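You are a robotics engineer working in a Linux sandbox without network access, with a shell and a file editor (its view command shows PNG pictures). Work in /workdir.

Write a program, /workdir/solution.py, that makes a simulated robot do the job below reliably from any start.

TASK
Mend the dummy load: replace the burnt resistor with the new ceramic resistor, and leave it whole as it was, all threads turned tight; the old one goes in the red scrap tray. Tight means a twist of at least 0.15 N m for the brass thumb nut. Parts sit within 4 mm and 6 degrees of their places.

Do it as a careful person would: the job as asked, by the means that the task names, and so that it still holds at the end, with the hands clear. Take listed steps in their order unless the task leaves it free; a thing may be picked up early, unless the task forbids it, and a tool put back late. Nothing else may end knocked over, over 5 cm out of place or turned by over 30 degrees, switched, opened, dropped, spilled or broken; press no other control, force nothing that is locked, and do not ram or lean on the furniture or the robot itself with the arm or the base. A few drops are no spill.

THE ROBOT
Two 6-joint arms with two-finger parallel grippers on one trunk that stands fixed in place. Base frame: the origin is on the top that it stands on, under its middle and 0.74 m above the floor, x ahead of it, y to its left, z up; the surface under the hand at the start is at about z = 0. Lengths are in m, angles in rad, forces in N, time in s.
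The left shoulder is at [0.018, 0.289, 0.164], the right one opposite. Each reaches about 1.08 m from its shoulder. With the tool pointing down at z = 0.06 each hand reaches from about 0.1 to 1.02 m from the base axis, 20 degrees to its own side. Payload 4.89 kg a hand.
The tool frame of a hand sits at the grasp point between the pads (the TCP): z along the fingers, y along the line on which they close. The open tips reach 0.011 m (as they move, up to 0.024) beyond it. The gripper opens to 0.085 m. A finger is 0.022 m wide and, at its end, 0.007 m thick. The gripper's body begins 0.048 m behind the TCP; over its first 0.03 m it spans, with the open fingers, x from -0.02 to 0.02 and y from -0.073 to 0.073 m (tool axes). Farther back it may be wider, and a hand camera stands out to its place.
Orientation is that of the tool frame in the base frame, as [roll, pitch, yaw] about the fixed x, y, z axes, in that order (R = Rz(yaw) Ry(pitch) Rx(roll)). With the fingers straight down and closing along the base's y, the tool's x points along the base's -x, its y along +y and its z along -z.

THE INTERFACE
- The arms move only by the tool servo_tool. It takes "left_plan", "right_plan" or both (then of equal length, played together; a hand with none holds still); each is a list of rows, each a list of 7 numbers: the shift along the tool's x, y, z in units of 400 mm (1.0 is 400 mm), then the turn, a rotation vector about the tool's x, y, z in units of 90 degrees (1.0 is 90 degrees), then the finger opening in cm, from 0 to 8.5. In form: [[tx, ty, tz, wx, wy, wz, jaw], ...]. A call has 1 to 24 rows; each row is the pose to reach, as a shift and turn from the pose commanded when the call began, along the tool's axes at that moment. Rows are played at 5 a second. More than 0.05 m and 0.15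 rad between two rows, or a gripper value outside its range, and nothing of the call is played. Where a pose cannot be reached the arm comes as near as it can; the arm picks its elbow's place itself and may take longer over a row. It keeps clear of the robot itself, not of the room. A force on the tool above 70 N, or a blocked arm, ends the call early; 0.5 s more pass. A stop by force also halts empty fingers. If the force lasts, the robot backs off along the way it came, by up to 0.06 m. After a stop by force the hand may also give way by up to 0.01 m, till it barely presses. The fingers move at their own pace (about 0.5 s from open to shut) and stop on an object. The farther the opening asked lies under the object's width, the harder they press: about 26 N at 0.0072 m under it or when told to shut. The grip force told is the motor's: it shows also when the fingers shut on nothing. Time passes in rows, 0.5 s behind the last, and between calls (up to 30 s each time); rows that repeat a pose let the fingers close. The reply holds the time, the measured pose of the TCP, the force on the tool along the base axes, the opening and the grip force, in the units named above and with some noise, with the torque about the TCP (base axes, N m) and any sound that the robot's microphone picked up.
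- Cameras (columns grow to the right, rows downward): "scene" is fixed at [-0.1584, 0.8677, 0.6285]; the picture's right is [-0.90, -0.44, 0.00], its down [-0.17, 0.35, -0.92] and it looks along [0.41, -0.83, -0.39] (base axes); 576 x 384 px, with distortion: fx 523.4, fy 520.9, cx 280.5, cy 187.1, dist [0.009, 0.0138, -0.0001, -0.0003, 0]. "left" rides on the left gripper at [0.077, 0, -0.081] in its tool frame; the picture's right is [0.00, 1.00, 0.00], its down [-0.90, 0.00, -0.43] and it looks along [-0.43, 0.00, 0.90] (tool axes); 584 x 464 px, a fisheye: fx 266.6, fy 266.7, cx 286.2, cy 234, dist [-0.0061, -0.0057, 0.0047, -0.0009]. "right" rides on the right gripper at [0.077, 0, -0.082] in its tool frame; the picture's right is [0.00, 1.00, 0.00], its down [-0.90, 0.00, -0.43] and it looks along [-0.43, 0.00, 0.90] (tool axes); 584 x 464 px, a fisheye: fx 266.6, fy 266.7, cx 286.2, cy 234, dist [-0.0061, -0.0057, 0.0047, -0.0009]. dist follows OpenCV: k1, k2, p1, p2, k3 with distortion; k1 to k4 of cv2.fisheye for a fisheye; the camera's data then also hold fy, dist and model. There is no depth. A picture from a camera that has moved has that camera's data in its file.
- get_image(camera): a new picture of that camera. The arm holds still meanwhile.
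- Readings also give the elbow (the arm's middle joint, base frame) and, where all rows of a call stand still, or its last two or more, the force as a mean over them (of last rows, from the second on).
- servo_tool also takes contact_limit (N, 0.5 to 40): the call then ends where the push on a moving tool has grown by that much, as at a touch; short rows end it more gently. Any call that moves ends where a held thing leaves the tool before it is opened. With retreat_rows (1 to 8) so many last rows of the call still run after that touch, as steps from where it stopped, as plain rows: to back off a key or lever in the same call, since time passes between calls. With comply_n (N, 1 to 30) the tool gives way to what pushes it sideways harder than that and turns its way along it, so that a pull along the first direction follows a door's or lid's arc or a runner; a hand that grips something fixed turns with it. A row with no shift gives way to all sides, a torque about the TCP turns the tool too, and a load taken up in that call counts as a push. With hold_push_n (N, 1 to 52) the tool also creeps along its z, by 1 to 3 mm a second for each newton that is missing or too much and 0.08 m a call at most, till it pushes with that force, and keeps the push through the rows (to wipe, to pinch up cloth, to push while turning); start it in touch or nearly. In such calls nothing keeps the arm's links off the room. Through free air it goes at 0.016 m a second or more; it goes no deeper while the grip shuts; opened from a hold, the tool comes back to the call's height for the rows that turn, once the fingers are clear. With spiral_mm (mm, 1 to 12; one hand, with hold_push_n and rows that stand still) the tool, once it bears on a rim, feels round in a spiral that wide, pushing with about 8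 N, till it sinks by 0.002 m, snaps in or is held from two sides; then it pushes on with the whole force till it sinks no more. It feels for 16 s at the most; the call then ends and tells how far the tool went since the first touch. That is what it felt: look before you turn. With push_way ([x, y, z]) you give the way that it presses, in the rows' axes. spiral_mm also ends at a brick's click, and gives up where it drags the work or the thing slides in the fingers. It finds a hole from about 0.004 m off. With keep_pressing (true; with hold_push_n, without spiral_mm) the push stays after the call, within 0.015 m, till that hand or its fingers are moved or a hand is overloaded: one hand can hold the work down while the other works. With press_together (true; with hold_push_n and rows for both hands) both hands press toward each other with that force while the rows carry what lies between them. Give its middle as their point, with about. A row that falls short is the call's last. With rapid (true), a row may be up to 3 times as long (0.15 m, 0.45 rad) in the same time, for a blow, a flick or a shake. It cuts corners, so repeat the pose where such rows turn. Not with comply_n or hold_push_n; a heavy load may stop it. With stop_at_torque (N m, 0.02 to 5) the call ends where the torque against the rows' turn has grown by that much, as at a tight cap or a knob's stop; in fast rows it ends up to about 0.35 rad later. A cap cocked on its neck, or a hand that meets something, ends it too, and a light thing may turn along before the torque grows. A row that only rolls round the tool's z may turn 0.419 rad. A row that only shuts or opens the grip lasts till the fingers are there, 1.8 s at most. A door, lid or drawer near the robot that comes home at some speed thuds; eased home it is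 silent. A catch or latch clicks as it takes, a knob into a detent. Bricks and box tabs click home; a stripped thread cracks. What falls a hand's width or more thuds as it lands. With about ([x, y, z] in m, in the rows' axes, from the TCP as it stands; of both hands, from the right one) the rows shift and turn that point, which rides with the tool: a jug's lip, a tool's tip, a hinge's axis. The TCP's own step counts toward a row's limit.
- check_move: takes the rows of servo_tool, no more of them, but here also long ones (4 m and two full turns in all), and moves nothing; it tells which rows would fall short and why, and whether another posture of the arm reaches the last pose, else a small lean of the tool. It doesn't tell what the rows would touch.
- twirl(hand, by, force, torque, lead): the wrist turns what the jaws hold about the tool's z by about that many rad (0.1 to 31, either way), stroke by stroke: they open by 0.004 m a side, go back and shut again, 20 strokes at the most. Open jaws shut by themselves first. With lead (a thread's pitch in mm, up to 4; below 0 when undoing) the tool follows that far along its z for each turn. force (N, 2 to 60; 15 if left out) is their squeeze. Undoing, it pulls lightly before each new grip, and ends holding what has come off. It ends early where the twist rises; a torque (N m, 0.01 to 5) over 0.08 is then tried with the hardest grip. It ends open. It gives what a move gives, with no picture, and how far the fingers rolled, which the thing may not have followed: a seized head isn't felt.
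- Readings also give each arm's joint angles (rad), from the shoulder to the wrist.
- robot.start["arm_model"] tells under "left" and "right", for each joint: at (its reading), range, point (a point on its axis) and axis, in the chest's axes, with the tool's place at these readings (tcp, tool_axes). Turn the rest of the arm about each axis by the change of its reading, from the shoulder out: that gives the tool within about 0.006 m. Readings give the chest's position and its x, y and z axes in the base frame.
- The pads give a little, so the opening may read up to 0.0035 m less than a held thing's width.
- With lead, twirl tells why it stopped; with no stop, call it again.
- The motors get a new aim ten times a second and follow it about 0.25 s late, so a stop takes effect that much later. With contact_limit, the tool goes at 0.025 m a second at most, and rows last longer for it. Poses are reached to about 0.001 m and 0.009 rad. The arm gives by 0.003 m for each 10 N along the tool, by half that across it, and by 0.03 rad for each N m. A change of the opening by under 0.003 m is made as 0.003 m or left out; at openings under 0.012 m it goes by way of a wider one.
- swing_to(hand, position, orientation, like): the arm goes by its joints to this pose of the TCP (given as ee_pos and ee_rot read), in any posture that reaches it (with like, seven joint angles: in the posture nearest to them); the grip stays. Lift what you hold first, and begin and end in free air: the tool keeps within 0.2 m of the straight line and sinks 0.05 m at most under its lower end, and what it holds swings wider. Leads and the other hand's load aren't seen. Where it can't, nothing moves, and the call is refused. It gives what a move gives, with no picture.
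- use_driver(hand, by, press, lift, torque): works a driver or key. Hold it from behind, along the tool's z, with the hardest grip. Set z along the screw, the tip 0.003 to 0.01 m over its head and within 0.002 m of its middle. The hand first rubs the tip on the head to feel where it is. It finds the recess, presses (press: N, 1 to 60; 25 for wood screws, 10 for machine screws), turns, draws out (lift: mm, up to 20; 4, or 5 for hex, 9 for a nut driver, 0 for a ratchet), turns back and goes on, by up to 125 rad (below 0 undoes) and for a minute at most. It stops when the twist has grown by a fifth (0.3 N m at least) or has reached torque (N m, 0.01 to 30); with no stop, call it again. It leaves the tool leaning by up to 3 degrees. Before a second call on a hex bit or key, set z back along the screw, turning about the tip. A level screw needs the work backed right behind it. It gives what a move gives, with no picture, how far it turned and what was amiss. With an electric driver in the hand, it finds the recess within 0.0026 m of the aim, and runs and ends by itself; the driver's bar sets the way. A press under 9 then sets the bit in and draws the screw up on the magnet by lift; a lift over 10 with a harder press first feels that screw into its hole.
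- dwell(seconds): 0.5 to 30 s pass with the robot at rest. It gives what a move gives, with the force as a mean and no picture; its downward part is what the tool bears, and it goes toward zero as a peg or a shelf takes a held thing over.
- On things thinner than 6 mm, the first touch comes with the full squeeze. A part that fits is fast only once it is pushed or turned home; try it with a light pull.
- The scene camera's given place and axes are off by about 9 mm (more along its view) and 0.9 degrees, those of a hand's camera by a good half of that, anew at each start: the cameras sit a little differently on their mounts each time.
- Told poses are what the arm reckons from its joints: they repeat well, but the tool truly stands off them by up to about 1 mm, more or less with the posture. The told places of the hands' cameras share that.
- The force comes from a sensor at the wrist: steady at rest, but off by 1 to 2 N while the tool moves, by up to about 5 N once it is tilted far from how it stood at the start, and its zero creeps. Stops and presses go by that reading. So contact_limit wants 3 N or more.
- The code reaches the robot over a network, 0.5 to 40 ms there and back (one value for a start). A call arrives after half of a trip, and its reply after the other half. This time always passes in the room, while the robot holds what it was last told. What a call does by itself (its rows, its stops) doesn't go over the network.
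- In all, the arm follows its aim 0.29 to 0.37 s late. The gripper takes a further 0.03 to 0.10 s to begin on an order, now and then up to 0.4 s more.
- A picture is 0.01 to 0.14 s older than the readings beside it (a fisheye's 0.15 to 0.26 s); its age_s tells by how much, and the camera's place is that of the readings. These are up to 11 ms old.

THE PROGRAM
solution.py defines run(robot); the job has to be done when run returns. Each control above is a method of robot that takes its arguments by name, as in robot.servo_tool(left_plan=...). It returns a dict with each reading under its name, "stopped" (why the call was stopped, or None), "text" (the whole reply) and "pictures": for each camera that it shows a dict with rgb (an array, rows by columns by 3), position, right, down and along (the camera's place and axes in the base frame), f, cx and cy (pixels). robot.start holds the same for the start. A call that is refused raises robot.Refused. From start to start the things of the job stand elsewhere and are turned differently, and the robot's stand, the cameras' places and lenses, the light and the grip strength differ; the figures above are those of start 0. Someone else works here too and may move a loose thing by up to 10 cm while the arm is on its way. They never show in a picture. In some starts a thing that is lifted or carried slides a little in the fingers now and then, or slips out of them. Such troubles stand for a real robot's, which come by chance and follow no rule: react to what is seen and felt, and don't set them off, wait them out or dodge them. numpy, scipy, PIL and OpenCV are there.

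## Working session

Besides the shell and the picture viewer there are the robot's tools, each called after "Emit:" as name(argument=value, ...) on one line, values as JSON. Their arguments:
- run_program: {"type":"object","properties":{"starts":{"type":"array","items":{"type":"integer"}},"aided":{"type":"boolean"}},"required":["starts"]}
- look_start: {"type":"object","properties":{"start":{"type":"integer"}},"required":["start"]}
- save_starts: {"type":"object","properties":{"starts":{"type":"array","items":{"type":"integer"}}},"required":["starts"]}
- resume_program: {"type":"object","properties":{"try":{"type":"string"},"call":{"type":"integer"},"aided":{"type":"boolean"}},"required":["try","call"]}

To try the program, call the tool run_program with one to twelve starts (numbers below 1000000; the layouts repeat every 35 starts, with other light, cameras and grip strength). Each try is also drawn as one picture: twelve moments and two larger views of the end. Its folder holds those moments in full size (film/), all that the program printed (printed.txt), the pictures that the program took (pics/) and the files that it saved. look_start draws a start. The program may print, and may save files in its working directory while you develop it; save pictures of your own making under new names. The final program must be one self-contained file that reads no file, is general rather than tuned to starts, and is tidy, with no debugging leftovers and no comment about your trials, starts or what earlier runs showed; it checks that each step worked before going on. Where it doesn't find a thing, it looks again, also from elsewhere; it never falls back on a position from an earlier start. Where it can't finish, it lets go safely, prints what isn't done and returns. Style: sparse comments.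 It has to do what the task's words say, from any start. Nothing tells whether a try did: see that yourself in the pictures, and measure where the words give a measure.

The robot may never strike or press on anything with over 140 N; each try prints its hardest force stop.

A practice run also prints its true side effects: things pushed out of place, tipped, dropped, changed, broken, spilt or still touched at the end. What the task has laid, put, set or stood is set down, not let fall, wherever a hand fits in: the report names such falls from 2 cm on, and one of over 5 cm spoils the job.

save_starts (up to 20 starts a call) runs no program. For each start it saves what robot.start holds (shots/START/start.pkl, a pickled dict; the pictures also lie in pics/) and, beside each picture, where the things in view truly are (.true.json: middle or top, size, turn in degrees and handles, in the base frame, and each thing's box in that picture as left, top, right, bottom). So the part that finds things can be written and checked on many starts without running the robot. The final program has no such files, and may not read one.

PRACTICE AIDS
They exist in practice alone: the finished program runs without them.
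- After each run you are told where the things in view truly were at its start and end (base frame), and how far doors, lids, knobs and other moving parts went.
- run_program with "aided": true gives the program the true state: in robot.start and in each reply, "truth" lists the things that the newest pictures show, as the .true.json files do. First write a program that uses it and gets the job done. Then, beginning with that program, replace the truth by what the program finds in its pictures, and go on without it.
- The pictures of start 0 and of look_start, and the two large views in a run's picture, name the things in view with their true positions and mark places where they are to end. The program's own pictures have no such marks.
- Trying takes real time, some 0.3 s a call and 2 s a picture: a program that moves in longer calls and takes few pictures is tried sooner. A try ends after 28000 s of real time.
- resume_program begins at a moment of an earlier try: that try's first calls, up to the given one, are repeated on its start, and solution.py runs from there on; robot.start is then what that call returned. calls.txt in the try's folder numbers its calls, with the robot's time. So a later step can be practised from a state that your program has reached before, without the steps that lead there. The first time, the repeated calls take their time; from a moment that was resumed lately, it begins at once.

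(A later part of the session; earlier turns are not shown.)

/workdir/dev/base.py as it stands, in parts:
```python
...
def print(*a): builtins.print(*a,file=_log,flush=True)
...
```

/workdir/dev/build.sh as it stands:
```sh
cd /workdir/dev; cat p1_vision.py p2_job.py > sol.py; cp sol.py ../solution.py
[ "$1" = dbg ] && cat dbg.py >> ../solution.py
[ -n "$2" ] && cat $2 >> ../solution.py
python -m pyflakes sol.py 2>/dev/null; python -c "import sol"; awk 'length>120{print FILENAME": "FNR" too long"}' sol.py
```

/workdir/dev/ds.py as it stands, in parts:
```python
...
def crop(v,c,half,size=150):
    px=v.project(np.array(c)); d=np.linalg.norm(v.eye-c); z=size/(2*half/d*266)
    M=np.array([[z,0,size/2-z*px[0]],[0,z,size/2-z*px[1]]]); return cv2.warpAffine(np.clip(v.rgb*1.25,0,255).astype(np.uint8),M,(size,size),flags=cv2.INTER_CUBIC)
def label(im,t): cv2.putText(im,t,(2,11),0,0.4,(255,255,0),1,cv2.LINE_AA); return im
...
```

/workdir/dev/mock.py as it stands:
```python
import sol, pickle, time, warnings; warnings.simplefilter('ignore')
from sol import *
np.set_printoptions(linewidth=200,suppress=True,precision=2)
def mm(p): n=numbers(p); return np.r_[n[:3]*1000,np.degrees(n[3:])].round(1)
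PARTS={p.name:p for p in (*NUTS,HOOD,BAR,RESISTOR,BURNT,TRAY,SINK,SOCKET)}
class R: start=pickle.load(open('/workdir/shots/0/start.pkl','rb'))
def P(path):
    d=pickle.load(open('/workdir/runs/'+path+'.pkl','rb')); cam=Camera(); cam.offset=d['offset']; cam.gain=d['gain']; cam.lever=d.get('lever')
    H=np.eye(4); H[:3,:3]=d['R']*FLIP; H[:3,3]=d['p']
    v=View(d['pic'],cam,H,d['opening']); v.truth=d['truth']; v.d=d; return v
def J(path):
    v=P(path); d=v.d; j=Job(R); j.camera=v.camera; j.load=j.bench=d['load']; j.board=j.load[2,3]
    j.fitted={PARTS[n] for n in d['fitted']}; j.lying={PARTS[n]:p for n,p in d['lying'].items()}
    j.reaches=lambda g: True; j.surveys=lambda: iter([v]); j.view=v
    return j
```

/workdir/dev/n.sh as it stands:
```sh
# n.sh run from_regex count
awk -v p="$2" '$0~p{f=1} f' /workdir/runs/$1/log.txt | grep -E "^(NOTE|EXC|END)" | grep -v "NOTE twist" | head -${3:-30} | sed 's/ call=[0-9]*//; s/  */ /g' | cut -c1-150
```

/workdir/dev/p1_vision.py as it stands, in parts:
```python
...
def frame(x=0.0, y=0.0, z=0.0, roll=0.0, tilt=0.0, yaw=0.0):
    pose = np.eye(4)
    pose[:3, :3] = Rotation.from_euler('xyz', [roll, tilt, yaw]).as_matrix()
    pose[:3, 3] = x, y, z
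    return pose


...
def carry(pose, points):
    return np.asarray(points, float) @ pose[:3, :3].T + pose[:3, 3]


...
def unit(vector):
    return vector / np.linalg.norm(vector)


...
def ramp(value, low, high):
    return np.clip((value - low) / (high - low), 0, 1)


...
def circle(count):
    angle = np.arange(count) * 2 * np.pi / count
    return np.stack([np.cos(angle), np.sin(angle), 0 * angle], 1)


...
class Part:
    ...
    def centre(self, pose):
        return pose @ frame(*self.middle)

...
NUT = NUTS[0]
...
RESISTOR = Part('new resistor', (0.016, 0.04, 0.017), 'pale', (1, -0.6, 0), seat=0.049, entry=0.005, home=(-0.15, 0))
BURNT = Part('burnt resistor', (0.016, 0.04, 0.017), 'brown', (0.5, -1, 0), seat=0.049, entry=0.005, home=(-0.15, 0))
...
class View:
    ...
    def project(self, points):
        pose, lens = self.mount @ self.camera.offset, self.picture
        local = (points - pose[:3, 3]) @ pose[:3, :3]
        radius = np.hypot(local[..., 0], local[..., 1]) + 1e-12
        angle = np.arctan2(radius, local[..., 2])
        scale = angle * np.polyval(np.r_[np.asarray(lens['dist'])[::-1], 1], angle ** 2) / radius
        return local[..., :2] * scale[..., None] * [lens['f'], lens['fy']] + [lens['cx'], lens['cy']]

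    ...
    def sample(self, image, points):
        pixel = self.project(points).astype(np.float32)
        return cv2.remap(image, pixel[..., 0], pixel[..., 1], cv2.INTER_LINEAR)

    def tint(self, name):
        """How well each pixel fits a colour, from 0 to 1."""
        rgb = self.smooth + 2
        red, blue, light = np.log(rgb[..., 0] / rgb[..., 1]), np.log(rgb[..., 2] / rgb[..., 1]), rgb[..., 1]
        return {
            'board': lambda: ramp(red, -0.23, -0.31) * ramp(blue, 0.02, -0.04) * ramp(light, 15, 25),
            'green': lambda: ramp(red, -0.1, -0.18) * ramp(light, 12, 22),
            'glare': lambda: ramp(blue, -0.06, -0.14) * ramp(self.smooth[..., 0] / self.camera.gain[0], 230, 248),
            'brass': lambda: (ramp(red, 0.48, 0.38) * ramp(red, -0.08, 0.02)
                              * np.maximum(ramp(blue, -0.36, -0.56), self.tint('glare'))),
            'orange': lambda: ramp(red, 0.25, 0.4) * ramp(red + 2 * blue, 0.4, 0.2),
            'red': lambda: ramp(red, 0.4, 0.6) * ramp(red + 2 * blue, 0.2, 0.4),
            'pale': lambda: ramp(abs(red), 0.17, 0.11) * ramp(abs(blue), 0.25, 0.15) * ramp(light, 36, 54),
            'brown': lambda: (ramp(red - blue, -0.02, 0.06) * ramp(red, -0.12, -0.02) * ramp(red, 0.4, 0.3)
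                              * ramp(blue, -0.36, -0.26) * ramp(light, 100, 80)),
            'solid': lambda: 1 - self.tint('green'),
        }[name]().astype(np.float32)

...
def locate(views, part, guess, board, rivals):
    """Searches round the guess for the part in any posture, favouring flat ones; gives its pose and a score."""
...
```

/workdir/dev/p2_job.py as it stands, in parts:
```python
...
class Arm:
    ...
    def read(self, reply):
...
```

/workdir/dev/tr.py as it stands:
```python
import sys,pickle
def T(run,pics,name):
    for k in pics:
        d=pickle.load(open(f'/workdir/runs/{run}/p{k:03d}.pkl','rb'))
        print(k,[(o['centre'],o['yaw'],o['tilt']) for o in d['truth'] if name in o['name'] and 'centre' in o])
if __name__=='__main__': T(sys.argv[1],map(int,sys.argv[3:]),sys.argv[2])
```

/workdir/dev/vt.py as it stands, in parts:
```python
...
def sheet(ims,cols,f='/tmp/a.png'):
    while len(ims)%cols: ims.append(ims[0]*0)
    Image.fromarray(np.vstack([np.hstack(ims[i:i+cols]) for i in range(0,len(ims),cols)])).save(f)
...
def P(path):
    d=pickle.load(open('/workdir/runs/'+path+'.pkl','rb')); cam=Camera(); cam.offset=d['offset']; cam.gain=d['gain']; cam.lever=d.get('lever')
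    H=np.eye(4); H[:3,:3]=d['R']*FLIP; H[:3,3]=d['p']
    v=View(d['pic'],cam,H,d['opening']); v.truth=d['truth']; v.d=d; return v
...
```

```bash
cd /workdir; sh dev/n.sh 027_start21 DROP 12; grep -E "stopped" runs/027_start21/log.txt | tail -1 | cut -c1-200; echo; sh dev/n.sh 027_start33 DROP 36; echo;  sh dev/n.sh 027_start34 "STEP scrap" 100 | grep -vE "set|held|down|seated" | head -40
```

```text
NOTE DROP clamp bar 0.25 False [ 0.35 -0.05 0.14]
EXC Setback dropped on purpose
NOTE located clamp bar 0.56 t=332 pic=20 [387.3 -43.6 17.9 -90. 0. 97. ]
NOTE posture t=332 pic=20 [387.3 -43.6 17.7 -90. 0. 97. ]
NOTE rearrange spare 0.012 width 0.009 t=337 pic=21 [ 400.3 -112.1 37.2 0. 45. -83. ]
NOTE to t=337 pic=21 [ 434.2 -201.4 37.2 0. 45. -89.9]
EXC Setback the fingers met something at the clamp bar
NOTE located clamp bar 0.57 t=378 pic=26 [396.2 -43.3 18.3 90. 0. 97. ]
NOTE posture t=378 pic=26 [396.2 -43.3 17.7 -90. 0. -83. ]
NOTE rearrange spare 0.012 width 0.009 t=384 pic=27 [ 400.2 -112.8 37.2 0. 45. -83. ]
NOTE to t=384 pic=27 [442. -89.4 37.2 0. 45. -89.9]
EXC Setback the fingers met something at the clamp bar
  . 385 t=580 servo_tool 6 {'contact_limit': 5} [ 400.5 -113.    51.7] [3.141, -0.787, 1.696] F [-0.2, -0.1, -1.4] M [0.19, -0.05, -0.1] op 0.0207 0.0 j7 1.405 stopped in row 5 (right hand): the force

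NOTE DROP right thumb nut 0.0 True [0.28 0.01 0.14]
EXC Setback dropped on purpose
NOTE located right thumb nut 0.70 t=171 pic=17 [425.2 62.5 15.4 0. 0. -99.3]
NOTE posture t=171 pic=17 [425.3 62.6 15.4 0. 0. -99.3]
NOTE located right thumb nut 0.66 t=190 pic=22 [425.1 62.3 16.2 0. 0. 87.8]
NOTE posture t=190 pic=22 [425.3 62.5 16.2 0. 0. -92.2]
NOTE rearrange spare 0.012 width 0.0245 t=196 pic=23 [420.3 62.6 29.7 0. 0. -2.2]
NOTE to t=196 pic=23 [176.1 10.5 38.2 0. 0. 90. ]
EXC Setback the fingers met something at the right thumb nut
NOTE located right thumb nut 0.69 t=228 pic=28 [425.1 62.2 6.5 180. 0. 10.6]
NOTE posture t=228 pic=28 [ 425.5 62.4 16.5 0. -0. -169.4]
NOTE located right thumb nut 0.67 t=247 pic=33 [425.1 62.6 5.6 180. 0. -56.1]
NOTE posture t=247 pic=33 [425.1 62.6 15.6 -0. 0. 123.9]
NOTE drag [-0.87 -0.5 0. ] t=253 pic=34 [425.1 62.6 39.1 0. 0. -0. ]
NOTE located right thumb nut 0.70 t=295 pic=39 [ 422.4 61. 6.9 180. 0. -123. ]
NOTE posture t=295 pic=39 [422.8 61.2 16.9 0. 0. 57. ]
NOTE drag [-0.87 0.5 0. ] t=301 pic=40 [422.8 61.2 40.4 0. 0. -30. ]
NOTE located right thumb nut 0.70 t=352 pic=45 [421.9 61.5 6.2 180. 0. 88.7]
NOTE posture t=352 pic=45 [422.4 61.6 16.2 0. 0. 88.7]
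NOTE rearrange spare 0.012 width 0.0245 t=358 pic=46 [422.4 61.6 30.7 -0. 0. -1.3]
NOTE to t=358 pic=46 [176.1 15.5 39.2 0. 0. 90. ]
NOTE DROP right thumb nut 0.1 False [0.4 0.06 0.14]
EXC Setback dropped on purpose
NOTE located right thumb nut 0.74 t=397 pic=51 [ 395.7 56. 17. -158.7 19.9 74. ]
NOTE posture t=397 pic=51 [400. 58. 25.9 21.3 19.9 74. ]
NOTE located right thumb nut 0.74 t=416 pic=56 [399.5 58.8 25.8 -24.9 17.5 -10.7]
NOTE posture t=416 pic=56 [399.5 58.8 25.8 -24.9 17.5 -10.7]
NOTE rearrange spare 0.012 width 0.0245 t=422 pic=57 [396. 62.1 42.3 -14.5 -0. 19.8]
NOTE to t=422 pic=57 [176.1 5.8 38.9 -0. -26.7 90. ]
EXC Setback the right thumb nut was not between the fingers
NOTE located right thumb nut 0.74 t=481 pic=62 [ 399.3 47.1 17.3 -155.4 16.6 99.1]
NOTE posture t=481 pic=62 [403. 50.3 25.8 -24.6 -16.6 -80.9]
NOTE located right thumb nut 0.74 t=500 pic=67 [403.4 49.8 25.8 -26.3 -12.7 -85.9]
NOTE posture t=500 pic=67 [403.4 49.8 25.7 -26.3 -12.7 -85.9]
NOTE rearrange spare 0.012 width 0.0245 t=506 pic=68 [406.8 53.8 41.5 -14.5 14.5 -2.5]
NOTE to t=506 pic=68 [176.1 11.5 40.8 0. -10.6 90. ]

NOTE STEP scrap_burnt t=326 pic=16 
NOTE located scrap tray 0.56 t=339 pic=21 [ 306. -35.1 7.6 180. 0. -179.7]
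NOTE posture t=339 pic=21 [305.9 -35.2 33.8 0. 0. 0.2]
NOTE DROP burnt resistor 0.61 False [0.33 0.03 0.14]
EXC Setback dropped on purpose
NOTE located scrap tray 0.55 t=373 pic=27 [305.8 -35. 8.1 180. 0. 0.2]
NOTE posture t=373 pic=27 [305.5 -35.1 33.8 0. 0. 0.2]
NOTE located burnt resistor 0.38 t=391 pic=33 [334.9 33.1 25. 0. 0. 33.4]
NOTE posture t=391 pic=33 [334.9 33.1 26.8 0. 0. 33.4]
NOTE rearrange spare 0.012 width 0.016 t=397 pic=34 [334.9 33.1 34.8 0. 0. -56.6]
NOTE to t=397 pic=34 [380.7 27.9 34.8 0. 0. 90.2]
NOTE DROP burnt resistor -0.05 False [0.34 0.03 0.12]
EXC Setback dropped on purpose
NOTE located scrap tray 0.55 t=431 pic=39 [ 305.8 -34.9 8.1 -180. 0. -179.6]
NOTE posture t=431 pic=39 [305.6 -35.1 33.8 0. 0. 0.3]
NOTE located burnt resistor 0.36 t=449 pic=45 [ 335.2 33.2 7.9 -180. 0. -145.2]
NOTE posture t=449 pic=45 [335.2 33.2 26.8 -0. -0. 34.8]
NOTE rearrange spare 0.012 width 0.016 t=455 pic=46 [335.2 33.2 34.8 0. 0. -55.2]
NOTE to t=455 pic=46 [380.7 27.9 34.8 0. 0. 90.2]
NOTE DROP burnt resistor 0.75 False [0.37 0.03 0.13]
EXC Setback dropped on purpose
NOTE located scrap tray 0.56 t=490 pic=51 [ 306. -35. 7.9 -180. 0. -179.9]
NOTE posture t=490 pic=51 [305.9 -35.2 33.8 -0. 0. 0.3]
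NOTE located burnt resistor 0.33 t=508 pic=57 [369.6 29.3 8.4 180. 0. 148.5]
NOTE located burnt resistor 0.19 t=518 pic=61 [376.7 209.1 50.2 -90.3 -90. 0. ]
NOTE located burnt resistor -0.13 t=537 pic=66 [390.6 218.9 14.5 91.7 -90. 0. ]
EXC Setback the burnt resistor was not found
NOTE located scrap tray 0.57 t=574 pic=74 [305.9 -35.1 32. 0. 0. 0.2]
NOTE posture t=574 pic=74 [305.7 -35.1 33.8 0. 0. 0.2]
NOTE located burnt resistor 0.32 t=592 pic=80 [369.6 29.5 8.3 180. 0. -31. ]
NOTE located burnt resistor 0.12 t=602 pic=84 [378.2 209.4 49.6 -90. 90. 0. ]
NOTE located burnt resistor -0.10 t=621 pic=89 [390.1 235.8 11.8 -89.2 -90. 0. ]
EXC Setback the burnt resistor was not found
NOTE located scrap tray 0.58 t=656 pic=97 [305.8 -35.1 31.9 0. 0. 0.2]
NOTE posture t=656 pic=97 [305.8 -35.1 33.8 0. 0. 0.3]
NOTE located burnt resistor 0.33 t=674 pic=103 [369.7 29.2 25.6 0. 0. 148.9]
NOTE located burnt resistor 0.09 t=684 pic=107 [381.2 209.6 49.2 -90. -90. 0. ]
NOTE located burnt resistor -0.09 t=704 pic=112 [390.4 219. 11.8 88.6 90. 0. ]
EXC Setback the burnt resistor was not found
NOTE located scrap tray 0.56 t=741 pic=120 [306. -34.9 7.9 180. 0. 0.1]
```

```bash
cd /workdir; sh dev/n.sh 027_start25 "STEP put_on new" 16;  grep DROP runs/027_start25/log.txt; sh dev/n.sh 027_start14 "DROP" 60 | grep -E "DROP|EXC|hood|burnt" 
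```

```text
NOTE STEP put_on new resistor t=384 pic=29 
NOTE located new resistor 0.64 t=409 pic=35 [ 403.9 -71.8 20.2 -155.4 -90. 0. ]
NOTE posture t=409 pic=35 [ 396.2 -75.4 26.6 0. -0. -156.1]
NOTE DROP new resistor 0.18 False [ 0.38 -0.05 0.14]
EXC Setback dropped on purpose
NOTE located new resistor 0.70 t=457 pic=42 [367.1 -55.2 18.7 176.6 90. 0. ]
NOTE posture t=457 pic=42 [ 375.7 -54.9 26.6 0. -0. -176.3]
NOTE DROP new resistor 0.97 True [0.28 0.04 0.14]
EXC Setback dropped on purpose
NOTE located new resistor 0.20 t=499 pic=48 [280.1 67.7 57.8 5.3 -90. 0. ]
NOTE located new resistor -0.10 t=518 pic=53 [249. 42.4 95.2 90. 0. -12. ]
NOTE located new resistor 0.18 t=529 pic=57 [242.9 210.2 74.8 58.8 90. 0. ]
NOTE located new resistor 0.45 t=540 pic=60 [128.6 322.3 5.5 0.3 -90. 0. ]
NOTE posture t=540 pic=60 [128.6 322.3 5.5 179.7 90. 0. ]
EXC Setback there is no room for the fingers at the new resistor
NOTE located new resistor 0.46 t=564 pic=65 [ 145.6 322.3 5.6 -179.7 -90. 0. ]
NOTE DROP burnt resistor 0.98 True [ 0.21 -0.13  0.14]
NOTE DROP new resistor 0.18 False [ 0.38 -0.05  0.14]
NOTE DROP new resistor 0.97 True [0.28 0.04 0.14]
NOTE DROP burnt resistor -0.06 False [0.33 0.04 0.12]
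EXC Setback dropped on purpose
NOTE located burnt resistor 0.36 t=380 pic=34 [330.2 42.2 60.6 0. 0. 89.9]
NOTE located burnt resistor 0.46 t=428 pic=41 [330.2 -71.4 25.2 0. 0. -90.4]
EXC Setback the burnt resistor was not between the fingers
NOTE located burnt resistor 0.45 t=470 pic=52 [ 379.4 -110.5 25.7 0. 0. 90.4]
NOTE STEP put_on hood t=670 pic=82 
NOTE located hood 0.66 t=685 pic=88 [ 330.5 264.1 10.7 -180. 0. -150.5]
NOTE DROP hood 0.19 False [0.33 0.23 0.14]
EXC Setback dropped on purpose
NOTE located hood 0.94 t=724 pic=94 [ 320.2 230.2 50.9 34.8 -0.6 -145.2]
NOTE DROP hood 0.71 False [0.29 0.27 0.2 ]
EXC Setback dropped on purpose
NOTE located hood 0.74 t=783 pic=101 [289.8 275. 40.9 0. 0. 85.6]
```

```bash
cd /workdir; grep -B4 "not between" runs/027_start33/log.txt | grep -E "^  \. " | cut -c1-170; python dev/tr.py 027_start33 nut 51 62 68 75 | cut -c1-120; cd dev; python - <<'E'
from ds import *
ims=[]
for k in (48,49,50,51):
    v=P(f'027_start33/p{k:03d}'); ims.append(label(crop(v,np.array((0.398,0.057,0.02)),0.05,240),str(k)))
for k in (54,55,56,57):
    v=P(f'027_start34/p{k:03d}'); c=np.array((0.3696,0.029,0.018)); ims.append(label(crop(v,c,0.04,240),str(k)))
for k in (54,55,56,57):
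    v=P(f'027_start34/p{k:03d}'); v.rgb=np.dstack([v.tint('brown')*200]*3); ims.append(label(crop(v,c,0.04,240),str(k)))
for k in (45,46,47,48):
    v=P(f'027_start25/p{k:03d}'); ims.append(label(crop(v,np.array((0.28,0.07,0.05)),0.05,240),str(k)))
sheet(ims,4)
E
```

```text
  . 327 t=454 servo_tool 13 {'contact_limit': 5} [393.6  68.7  71.3] [-2.887, 0.0, -2.792] F [1.3, -1.0, 0.2] M [0.14, 0.17, -0.05] op 0.0368 0.1 j7 0.501 
  . 328 t=455 servo_tool 6 {'contact_limit': 5} [395.8  62.2  42.1] [-2.887, -0.002, -2.792] F [1.0, -0.9, 0.0] M [0.13, 0.12, -0.05] op 0.0368 0.2 j7 0.49 
  . 329 t=457 servo_tool 2  [395.5  63.9  46.2] [-2.892, 0.002, -2.792] F [-1.6, 1.8, 8.6] M [0.2, 0.14, -0.06] op 0.0 27.5 j7 0.492 
  . 330 t=458 servo_tool 2  [395.5  64.3  45.8] [-2.894, 0.002, -2.793] F [0.9, -1.0, 0.4] M [0.13, 0.11, -0.06] op 0.0368 0.1 j7 0.49 
  . 383 t=522 servo_tool 14 {'contact_limit': 5} [406.2  61.6  71. ] [-2.887, -0.253, 3.096] F [0.8, -0.5, -0.3] M [0.04, 0.09, -0.07] op 0.0368 0.1 j7 0.74 
  . 384 t=524 servo_tool 6 {'contact_limit': 5} [406.3  54.2  41.4] [-2.887, -0.253, 3.096] F [1.2, -0.7, -0.1] M [0.07, 0.14, -0.1] op 0.0368 0.0 j7 0.731 
  . 385 t=526 servo_tool 2  [407.1  55.   43.7] [-2.888, -0.251, 3.096] F [1.2, 1.1, 5.7] M [0.04, 0.05, -0.1] op 0.0 28.4 j7 0.733 
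  . 386 t=528 servo_tool 2  [407.1  54.9  43.8] [-2.886, -0.253, 3.095] F [0.7, -0.6, 0.1] M [0.05, 0.07, -0.09] op 0.0368 0.0 j7 0.733 
  . 498 t=675 servo_tool 14 {'contact_limit': 5} [395.8  43.8  70.2] [-2.897, -0.255, 3.037] F [1.1, -0.7, 0.3] M [0.1, 0.11, -0.08] op 0.0364 0.0 j7 0.775 
  . 499 t=676 servo_tool 6 {'contact_limit': 5} [395.8  37.   41.9] [-2.897, -0.255, 3.037] F [0.9, -0.5, 0.3] M [0.07, 0.1, -0.07] op 0.0364 0.1 j7 0.768 
  . 500 t=678 servo_tool 2  [396.7  37.8  44.4] [-2.897, -0.253, 3.037] F [2.8, 1.4, 6.3] M [0.0, 0.15, -0.08] op 0.0 27.7 j7 0.768 
  . 501 t=680 servo_tool 2  [396.7  37.9  44.9] [-2.897, -0.255, 3.037] F [1.2, -0.9, 0.0] M [0.1, 0.13, -0.08] op 0.0368 0.1 j7 0.768 
51 [([0.28, 0.144, 0.079], -90.0, 0), ([0.397, 0.057, 0.017], 75.0, 0)]
62 [([0.28, 0.144, 0.079], -90.0, 0), ([0.401, 0.049, 0.017], 88.0, 0)]
68 [([0.28, 0.144, 0.079], -90.0, 0), ([0.401, 0.049, 0.017], 88.0, 0)]
75 [([0.28, 0.144, 0.079], -90.0, 0), ([0.394, 0.029, 0.017], 152.0, 0)]
```

View /tmp/a.png

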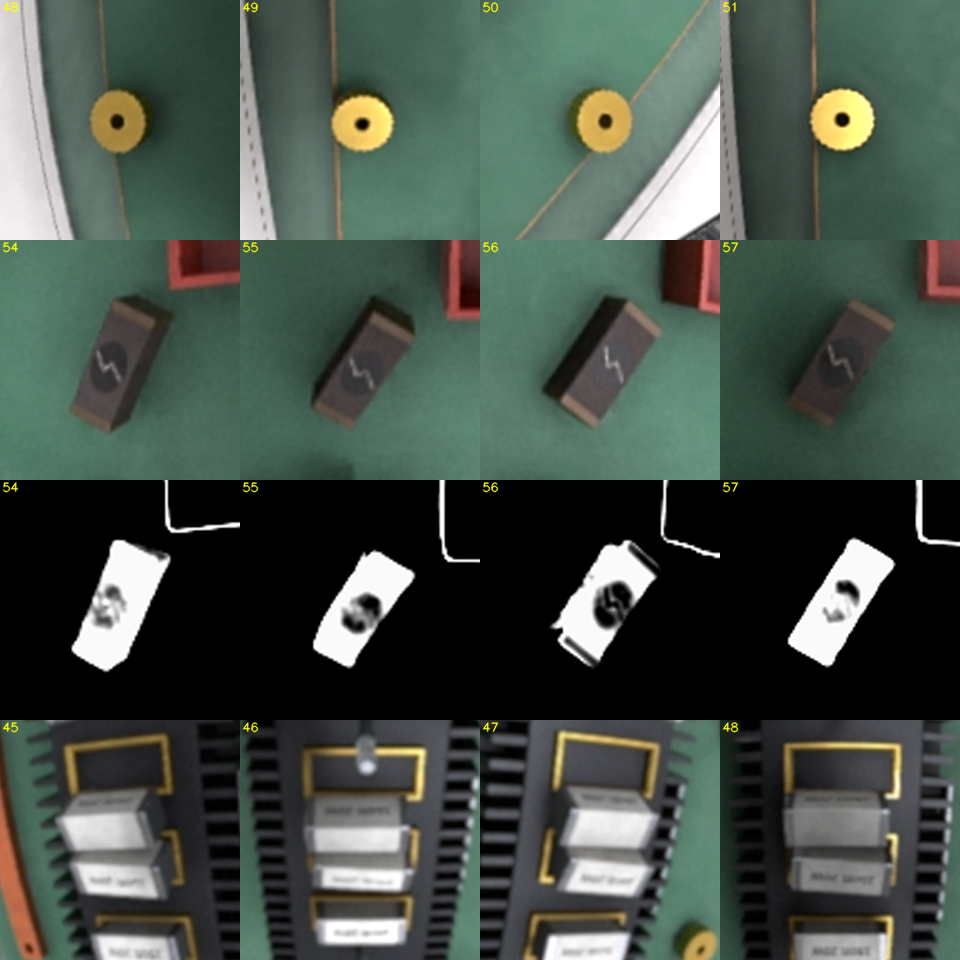

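```bash
cd /workdir/dev; cat >> mock.py <<'E'
from PIL import Image
def sheet(ims,cols,f='/tmp/a.png'):
    while len(ims)%cols: ims.append(ims[0]*0)
    Image.fromarray(np.vstack([np.hstack(ims[i:i+cols]) for i in range(0,len(ims),cols)])).save(f)
def overlay(v,part,poses,half,size=240,mask=True):
    c=part.centre(poses[0])[:3,3]; px=v.project(c); z=size/(2*half/np.linalg.norm(v.eye-c)*266)
    M=np.array([[z,0,size/2-z*px[0]],[0,z,size/2-z*px[1]]]); rgb=np.clip(v.rgb*1.1,0,255)
    if mask: rgb[...,2]=np.maximum(rgb[...,2],255*v.tint(part.tint))
    im=cv2.warpAffine(rgb.astype(np.uint8),M,(size,size),flags=cv2.INTER_LINEAR)
    for pose,col in zip(poses,((255,255,0),(255,0,0),(0,255,0))):
        cp=part.centre(pose); eye=carry(np.linalg.inv(cp),v.eye); e=part.shape
        f=np.einsum('nkj,nj->nk',e[:,3:5],eye-e[:,0])>0
        for a in v.project(carry(cp,e[f[:,0]!=f[:,1],0])): cv2.circle(im,tuple(np.round((M@np.r_[a,1])*16).astype(int)),24,col,-1,cv2.LINE_AA,4)
    return im
E
python - <<'E'
from mock import *
ims=[]
for run,pics,part,true in (('027_start33',(48,49,50,51),NUT,frame(.397,.057,.0245)),('027_start34',(54,55,56,57),BURNT,frame(.3696,.0293,.027,yaw=np.radians(148.7)))):
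    vs=[P(f'{run}/p{k:03d}') for k in pics]; j=J(f'{run}/p{pics[-1]:03d}')
    pose,s=locate(vs,part,true,j.board,[]); print(mm(pose),s,j.board)
    ims+=[overlay(v,part,[pose,true],0.03) for v in vs]
sheet(ims,4)
E
```

```text
[ 395.8   55.7   16.9 -153.4   13.2   99.5] 0.7484684538569361 0.010713295234974538
[369.6  29.4   8.3 180.    0.  -31.1] 0.33011000227444576 0.009814163069086473
```

View /tmp/a.png

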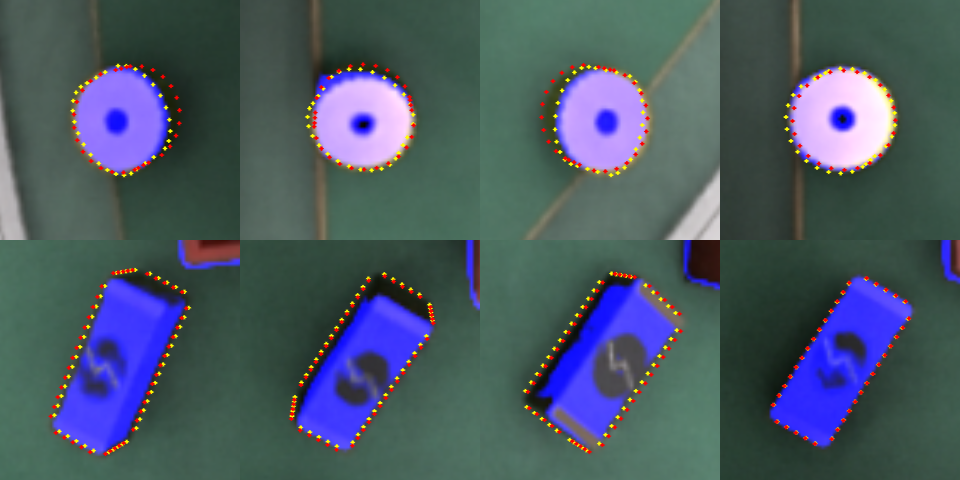

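```bash
cd /workdir/dev; cat loc2.py; cat fp.py; python - <<'E'
from mock import *
for run,pics,part,true in (('027_start33',(48,49,50),NUT,frame(.397,.057,.0245)),('027_start34',(54,55,56),BURNT,frame(.3696,.0293,.027,yaw=np.radians(148.7))),('027_start9',(13,14,15),NUT,frame(.2537,.2538,.0205)),('027_start3',(39,40,41),RESISTOR,frame(.367,.007,.027,yaw=np.radians(66)))):
    for k in pics:
        v=P(f'{run}/p{k:03d}'); c=part.centre(true); eye=carry(np.linalg.inv(c),v.eye)
        if part.round: d=unit(eye*[1,1,0]); pts=[d*.0123,-d*.02]
        else: pts=[np.sign(eye)*[.008,0,0],np.sign(eye)*[0,.02,0],-np.sign(eye)*[.016,0,0]]
        print(run,k,[v.sample(v.smooth,carry(c,p)[None,None])[0,0].round() for p in pts])
E
```

```text
from ds import *
def job(i):
    d = D[i]; part = PARTS[d['name']]; o = d['o']
    views = [P(p) for p in d['pics']]
    if len(views) < 3: return None
    rng = np.random.default_rng(i); t = time.time()
    L = views[0].d['load']; board=L[2,3]
    things = [(L @ frame(x, 0, 0.049), RESISTOR.box) for x in POCKETS]+[(L@frame(z=.032),SINK.box)]
    pose, s = locate(views, part, frame(*np.array(o['centre']) + rng.normal(size=3) * 0.007), board, things)
    label=None
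    if part is RESISTOR:
        k=int(re.search(r'STEP burnt.*pic=(\d+)',open('/workdir/runs/'+d['run']+'/log.txt').read())[1]); v=P(d['run']+'/p%03d'%k)
        label=sorted((imprint(v,v.d["load"]@frame(x,0,.049)) for x in POCKETS),key=np.max)[1]
    tw=part.twins(pose); ev=[evidence(views,part,q,board,label) for q in tw]; pose=tw[int(np.argmax(ev))]
    c = carry(pose, part.box[:3])
    return pose, s, f"{i} {d['name'][:9]} s={s:.2f} err {((c - o['centre']) * 1000).round(1)} tilt {np.degrees(lean(pose)):.0f}/{o['tilt']} ev {np.array(ev)} {time.time() - t:.1f}s"
if __name__ == '__main__':
    import sys, multiprocessing
    cv2.setNumThreads(1)
    idx = [i for i, d in enumerate(D) if re.search(sys.argv[1], d['name'])]
    idx.sort(key=lambda i:D[i]['name'].split()[-1][:3]+(D[i]['name'] if 'res' in D[i]['name'] else ''))
    with multiprocessing.Pool(2) as pool:
        for i, r in zip(idx, pool.map(job, idx)):
            if r: print(r[2])
from ds import *
import sys, multiprocessing
def job(i):
    d = D[i]; views = [P(p) for p in d['pics']]
    if len(views) < 3: return []
    L = views[0].d['load']; board=L[2,3]; out=[]
    things = [(L @ frame(x, 0, 0.049), RESISTOR.box) for x in POCKETS]+[(L@frame(z=.032),SINK.box),(L,np.array((0, 0, 0.02, 0.104, 0.013, 0.012)))]
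    for part in (NUT,HOOD,BAR,RESISTOR,BURNT):
        if part.tint==PARTS[d['name']].tint and part is not RESISTOR or part is PARTS[d['name']]: continue
        pose,s=locate(views,part,frame(*d['o']['centre']),board,things)
        c=part.centre(pose)[:3,3]
        near=min((o for o in views[0].truth if 'centre' in o and 'board' not in o['name']),key=lambda o:np.linalg.norm(c-o['centre']))
        out.append((part.name,round(s,2),i,near['name'][:12],int(1000*np.linalg.norm(c-near['centre']))))
    return out
if __name__=='__main__':
    cv2.setNumThreads(1)
    with multiprocessing.Pool(2) as pool: R=sum(pool.map(job,range(0,60,2)),[])
    for n in sorted({r[0] for r in R}): print(n,[r[1:] for r in sorted((r for r in R if r[0]==n and r[4]>5),key=lambda r:-r[1])[:6]])
027_start33 48 [array([25., 31.,  8.], dtype=float32), array([69., 84., 77.], dtype=float32)]
027_start33 49 [array([49., 49., 14.], dtype=float32), array([63., 90., 77.], dtype=float32)]
027_start33 50 [array([52., 62., 28.], dtype=float32), array([ 91., 109., 100.], dtype=float32)]
027_start34 54 [array([37., 34., 33.], dtype=float32), array([29., 33., 24.], dtype=float32), array([59., 87., 74.], dtype=float32)]
027_start34 55 [array([19., 21., 17.], dtype=float32), array([23., 25., 15.], dtype=float32), array([60., 85., 73.], dtype=float32)]
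027_start34 56 [array([16., 16., 13.], dtype=float32), array([61., 70., 59.], dtype=float32), array([ 72., 101.,  88.], dtype=float32)]
027_start9 13 [array([40., 40., 11.], dtype=float32), array([41., 61., 53.], dtype=float32)]
027_start9 14 [array([29., 30.,  6.], dtype=float32), array([41., 63., 53.], dtype=float32)]
027_start9 15 [array([32., 39.,  9.], dtype=float32), array([ 69., 101.,  86.], dtype=float32)]
027_start3 39 [array([73., 75., 73.], dtype=float32), array([38., 52., 47.], dtype=float32), array([53., 77., 65.], dtype=float32)]
027_start3 40 [array([61., 64., 62.], dtype=float32), array([61., 69., 66.], dtype=float32), array([49., 71., 60.], dtype=float32)]
027_start3 41 [array([74., 78., 75.], dtype=float32), array([68., 85., 80.], dtype=float32), array([66., 94., 81.], dtype=float32)]
```

```bash
cd /workdir/dev; python - <<'E'
s=open('p1_vision.py').read()
s=s.replace('''            'brass': lambda: (ramp(red, 0.48, 0.38) * ramp(red, -0.08, 0.02)
                              * np.maximum(ramp(blue, -0.36, -0.56), self.tint('glare'))),
''','''            'brass': lambda: (ramp(red, 0.48, 0.38) * ramp(red + 0.25 * ramp(blue, -0.5, -0.75), -0.08, 0.02)
                              * np.maximum(ramp(blue, -0.36, -0.56), self.tint('glare'))),
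''')
s=s.replace('''            'brown': lambda: (ramp(red - blue, -0.02, 0.06) * ramp(red, -0.12, -0.02) * ramp(red, 0.4, 0.3)
                              * ramp(blue, -0.36, -0.26) * ramp(light, 100, 80)),
''','''            'brown': lambda: (ramp(red - blue, -0.02, 0.06) * ramp(red + 0.12 * shade, -0.12, -0.02) * ramp(red, 0.4, 0.3)
                              * ramp(blue + 0.25 * shade, -0.36, -0.26) * ramp(light, 100, 80)),
''')
s=s.replace('''        return {
            'board\'''','''        shade = ramp(light, 55, 40)
        return {
            'board\'''')
open('p1_vision.py','w').write(s)
E
sh build.sh dbg drops.py; python - <<'E'
from mock import *
ims=[]
for run,pics,part,true in (('027_start33',(48,49,50,51),NUT,frame(.397,.057,.0245)),('027_start34',(54,55,56,57),BURNT,frame(.3696,.0293,.027,yaw=np.radians(148.7))),('027_start9',(13,14,15,16),NUT,frame(.2537,.2538,.0205))):
    vs=[P(f'{run}/p{k:03d}') for k in pics]; j=J(f'{run}/p{pics[-1]:03d}')
    pose,s=locate(vs,part,true,j.board,[]); print(mm(pose),s,j.board)
E
python loc2.py 'nut|burnt' | cut -c1-100
```

```text
sol.py: 322 too long
[397.7  57.1  24.2   0.    0.  -54.8] 0.7056347337745655 0.010713295234974538
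[369.4  29.5  10.  180.    0.  -31.3] 0.481787206496869 0.009814163069086473
[ 253.6  253.6   21.1    0.     0.  -165.1] 0.7148192716954014 0.009899012410165511
0 right thu s=0.64 err [ 0.4 -0.2  0.7] tilt 90/90 ev [0.99 0.99 0.47 0.47] 1.7s
1 left thum s=0.68 err [-0.4 -0.3  0.6] tilt 90/90 ev [0.96 0.96 0.45 0.45] 1.8s
6 right thu s=0.55 err [-1.2  0.   0.5] tilt 90/90 ev [0.19 0.19 0.78 0.78] 1.7s
12 right thu s=0.63 err [ 0.1 -0.4 -0.3] tilt 90/90 ev [0.38 0.38 0.98 0.98] 1.7s
13 left thum s=0.71 err [ 0.1  0.1 -0.1] tilt 0/0 ev [0.6 0.6 1.  1. ] 1.8s
18 right thu s=0.75 err [0.3 0.3 0. ] tilt 0/0 ev [1.  1.  0.6 0.6] 1.7s
19 left thum s=0.77 err [ 0.3  0.9 -0.6] tilt 0/0 ev [1.  1.  0.6 0.6] 1.7s
24 right thu s=0.74 err [ 1.1  0.2 -0.3] tilt 0/0 ev [1.  1.  0.6 0.6] 1.7s
25 left thum s=0.72 err [ 0.2  0.2 -0.3] tilt 0/0 ev [1.  1.  0.6 0.6] 1.8s
31 right thu s=0.65 err [ 1.  -0.1 -0.6] tilt 0/0 ev [0.6 0.6 1.  1. ] 1.7s
32 left thum s=0.59 err [2.6 0.4 0.6] tilt 90/90 ev [0.5  0.5  0.98 0.98] 1.8s
34 right thu s=0.69 err [-0.3  0.1  0.5] tilt 0/0 ev [0.6 0.6 1.  1. ] 1.7s
35 left thum s=0.62 err [-0.2 -0.9  0.5] tilt 90/90 ev [0.99 0.99 0.3  0.3 ] 1.7s
38 right thu s=0.40 err [-0.1  2.  -2. ] tilt 90/128 ev [0.94 0.94 0.7  0.7 ] 1.7s
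43 right thu s=0.68 err [-0.5  0.4  0.5] tilt 180/180 ev [0.6 0.6 0.  0. ] 1.7s
44 left thum s=0.74 err [-0.2 -0.1  1.1] tilt 90/90 ev [0.98 0.98 0.51 0.51] 1.7s
47 right thu s=0.65 err [ 0.1 -0.7  0.5] tilt 180/180 ev [0.6 0.6 0.  0. ] 1.7s
48 left thum s=0.77 err [0.4 0.5 0.5] tilt 0/0 ev [1.  1.  0.6 0.6] 1.6s
50 right thu s=0.51 err [-1.1 -1.1 -2. ] tilt 0/35 ev [1.  1.  0.6 0.6] 1.8s
51 left thum s=0.69 err [-0.3 -0.9  0.3] tilt 0/0 ev [1.  1.  0.6 0.6] 1.7s
56 right thu s=0.78 err [0.9 0.3 0.1] tilt 0/0 ev [0.6 0.6 1.  1. ] 1.7s
57 left thum s=0.55 err [ 0.9  0.7 -0.1] tilt 90/90 ev [0.89 0.89 0.17 0.17] 1.7s
4 burnt res s=0.57 err [-0.2 -0.6 -0.9] tilt 0/0 ev [ 1.  1.  0.  0. -1. -1. -0. -0.] 1.3s
10 burnt res s=0.56 err [-0.4  0.1 -1.7] tilt 0/0 ev [ 1.  1.  0.  0. -1. -1. -0. -0.] 1.4s
16 burnt res s=0.54 err [-0.8 -0.1  0.3] tilt 0/90 ev [ 1.  1.  0.  0. -1. -1. -0. -0.] 1.3s
22 burnt res s=0.69 err [ 0.2  0.7 -0.9] tilt 0/90 ev [-1. -1. -0. -0.  1.  1.  0.  0.] 1.3s
28 burnt res s=0.53 err [2.  1.  0.3] tilt 0/177 ev [-1. -1. -0. -0.  1.  1.  0.  0.] 1.4s
42 burnt res s=0.57 err [ 0.4  0.8 -0.2] tilt 0/180 ev [-1. -1. -0. -0.  1.  1.  0.  0.] 1.3s
54 burnt res s=0.54 err [-1.6 -1.1 -0.2] tilt 0/0 ev [ 1.  1.  0.  0. -1. -1. -0. -0.] 1.3s
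```

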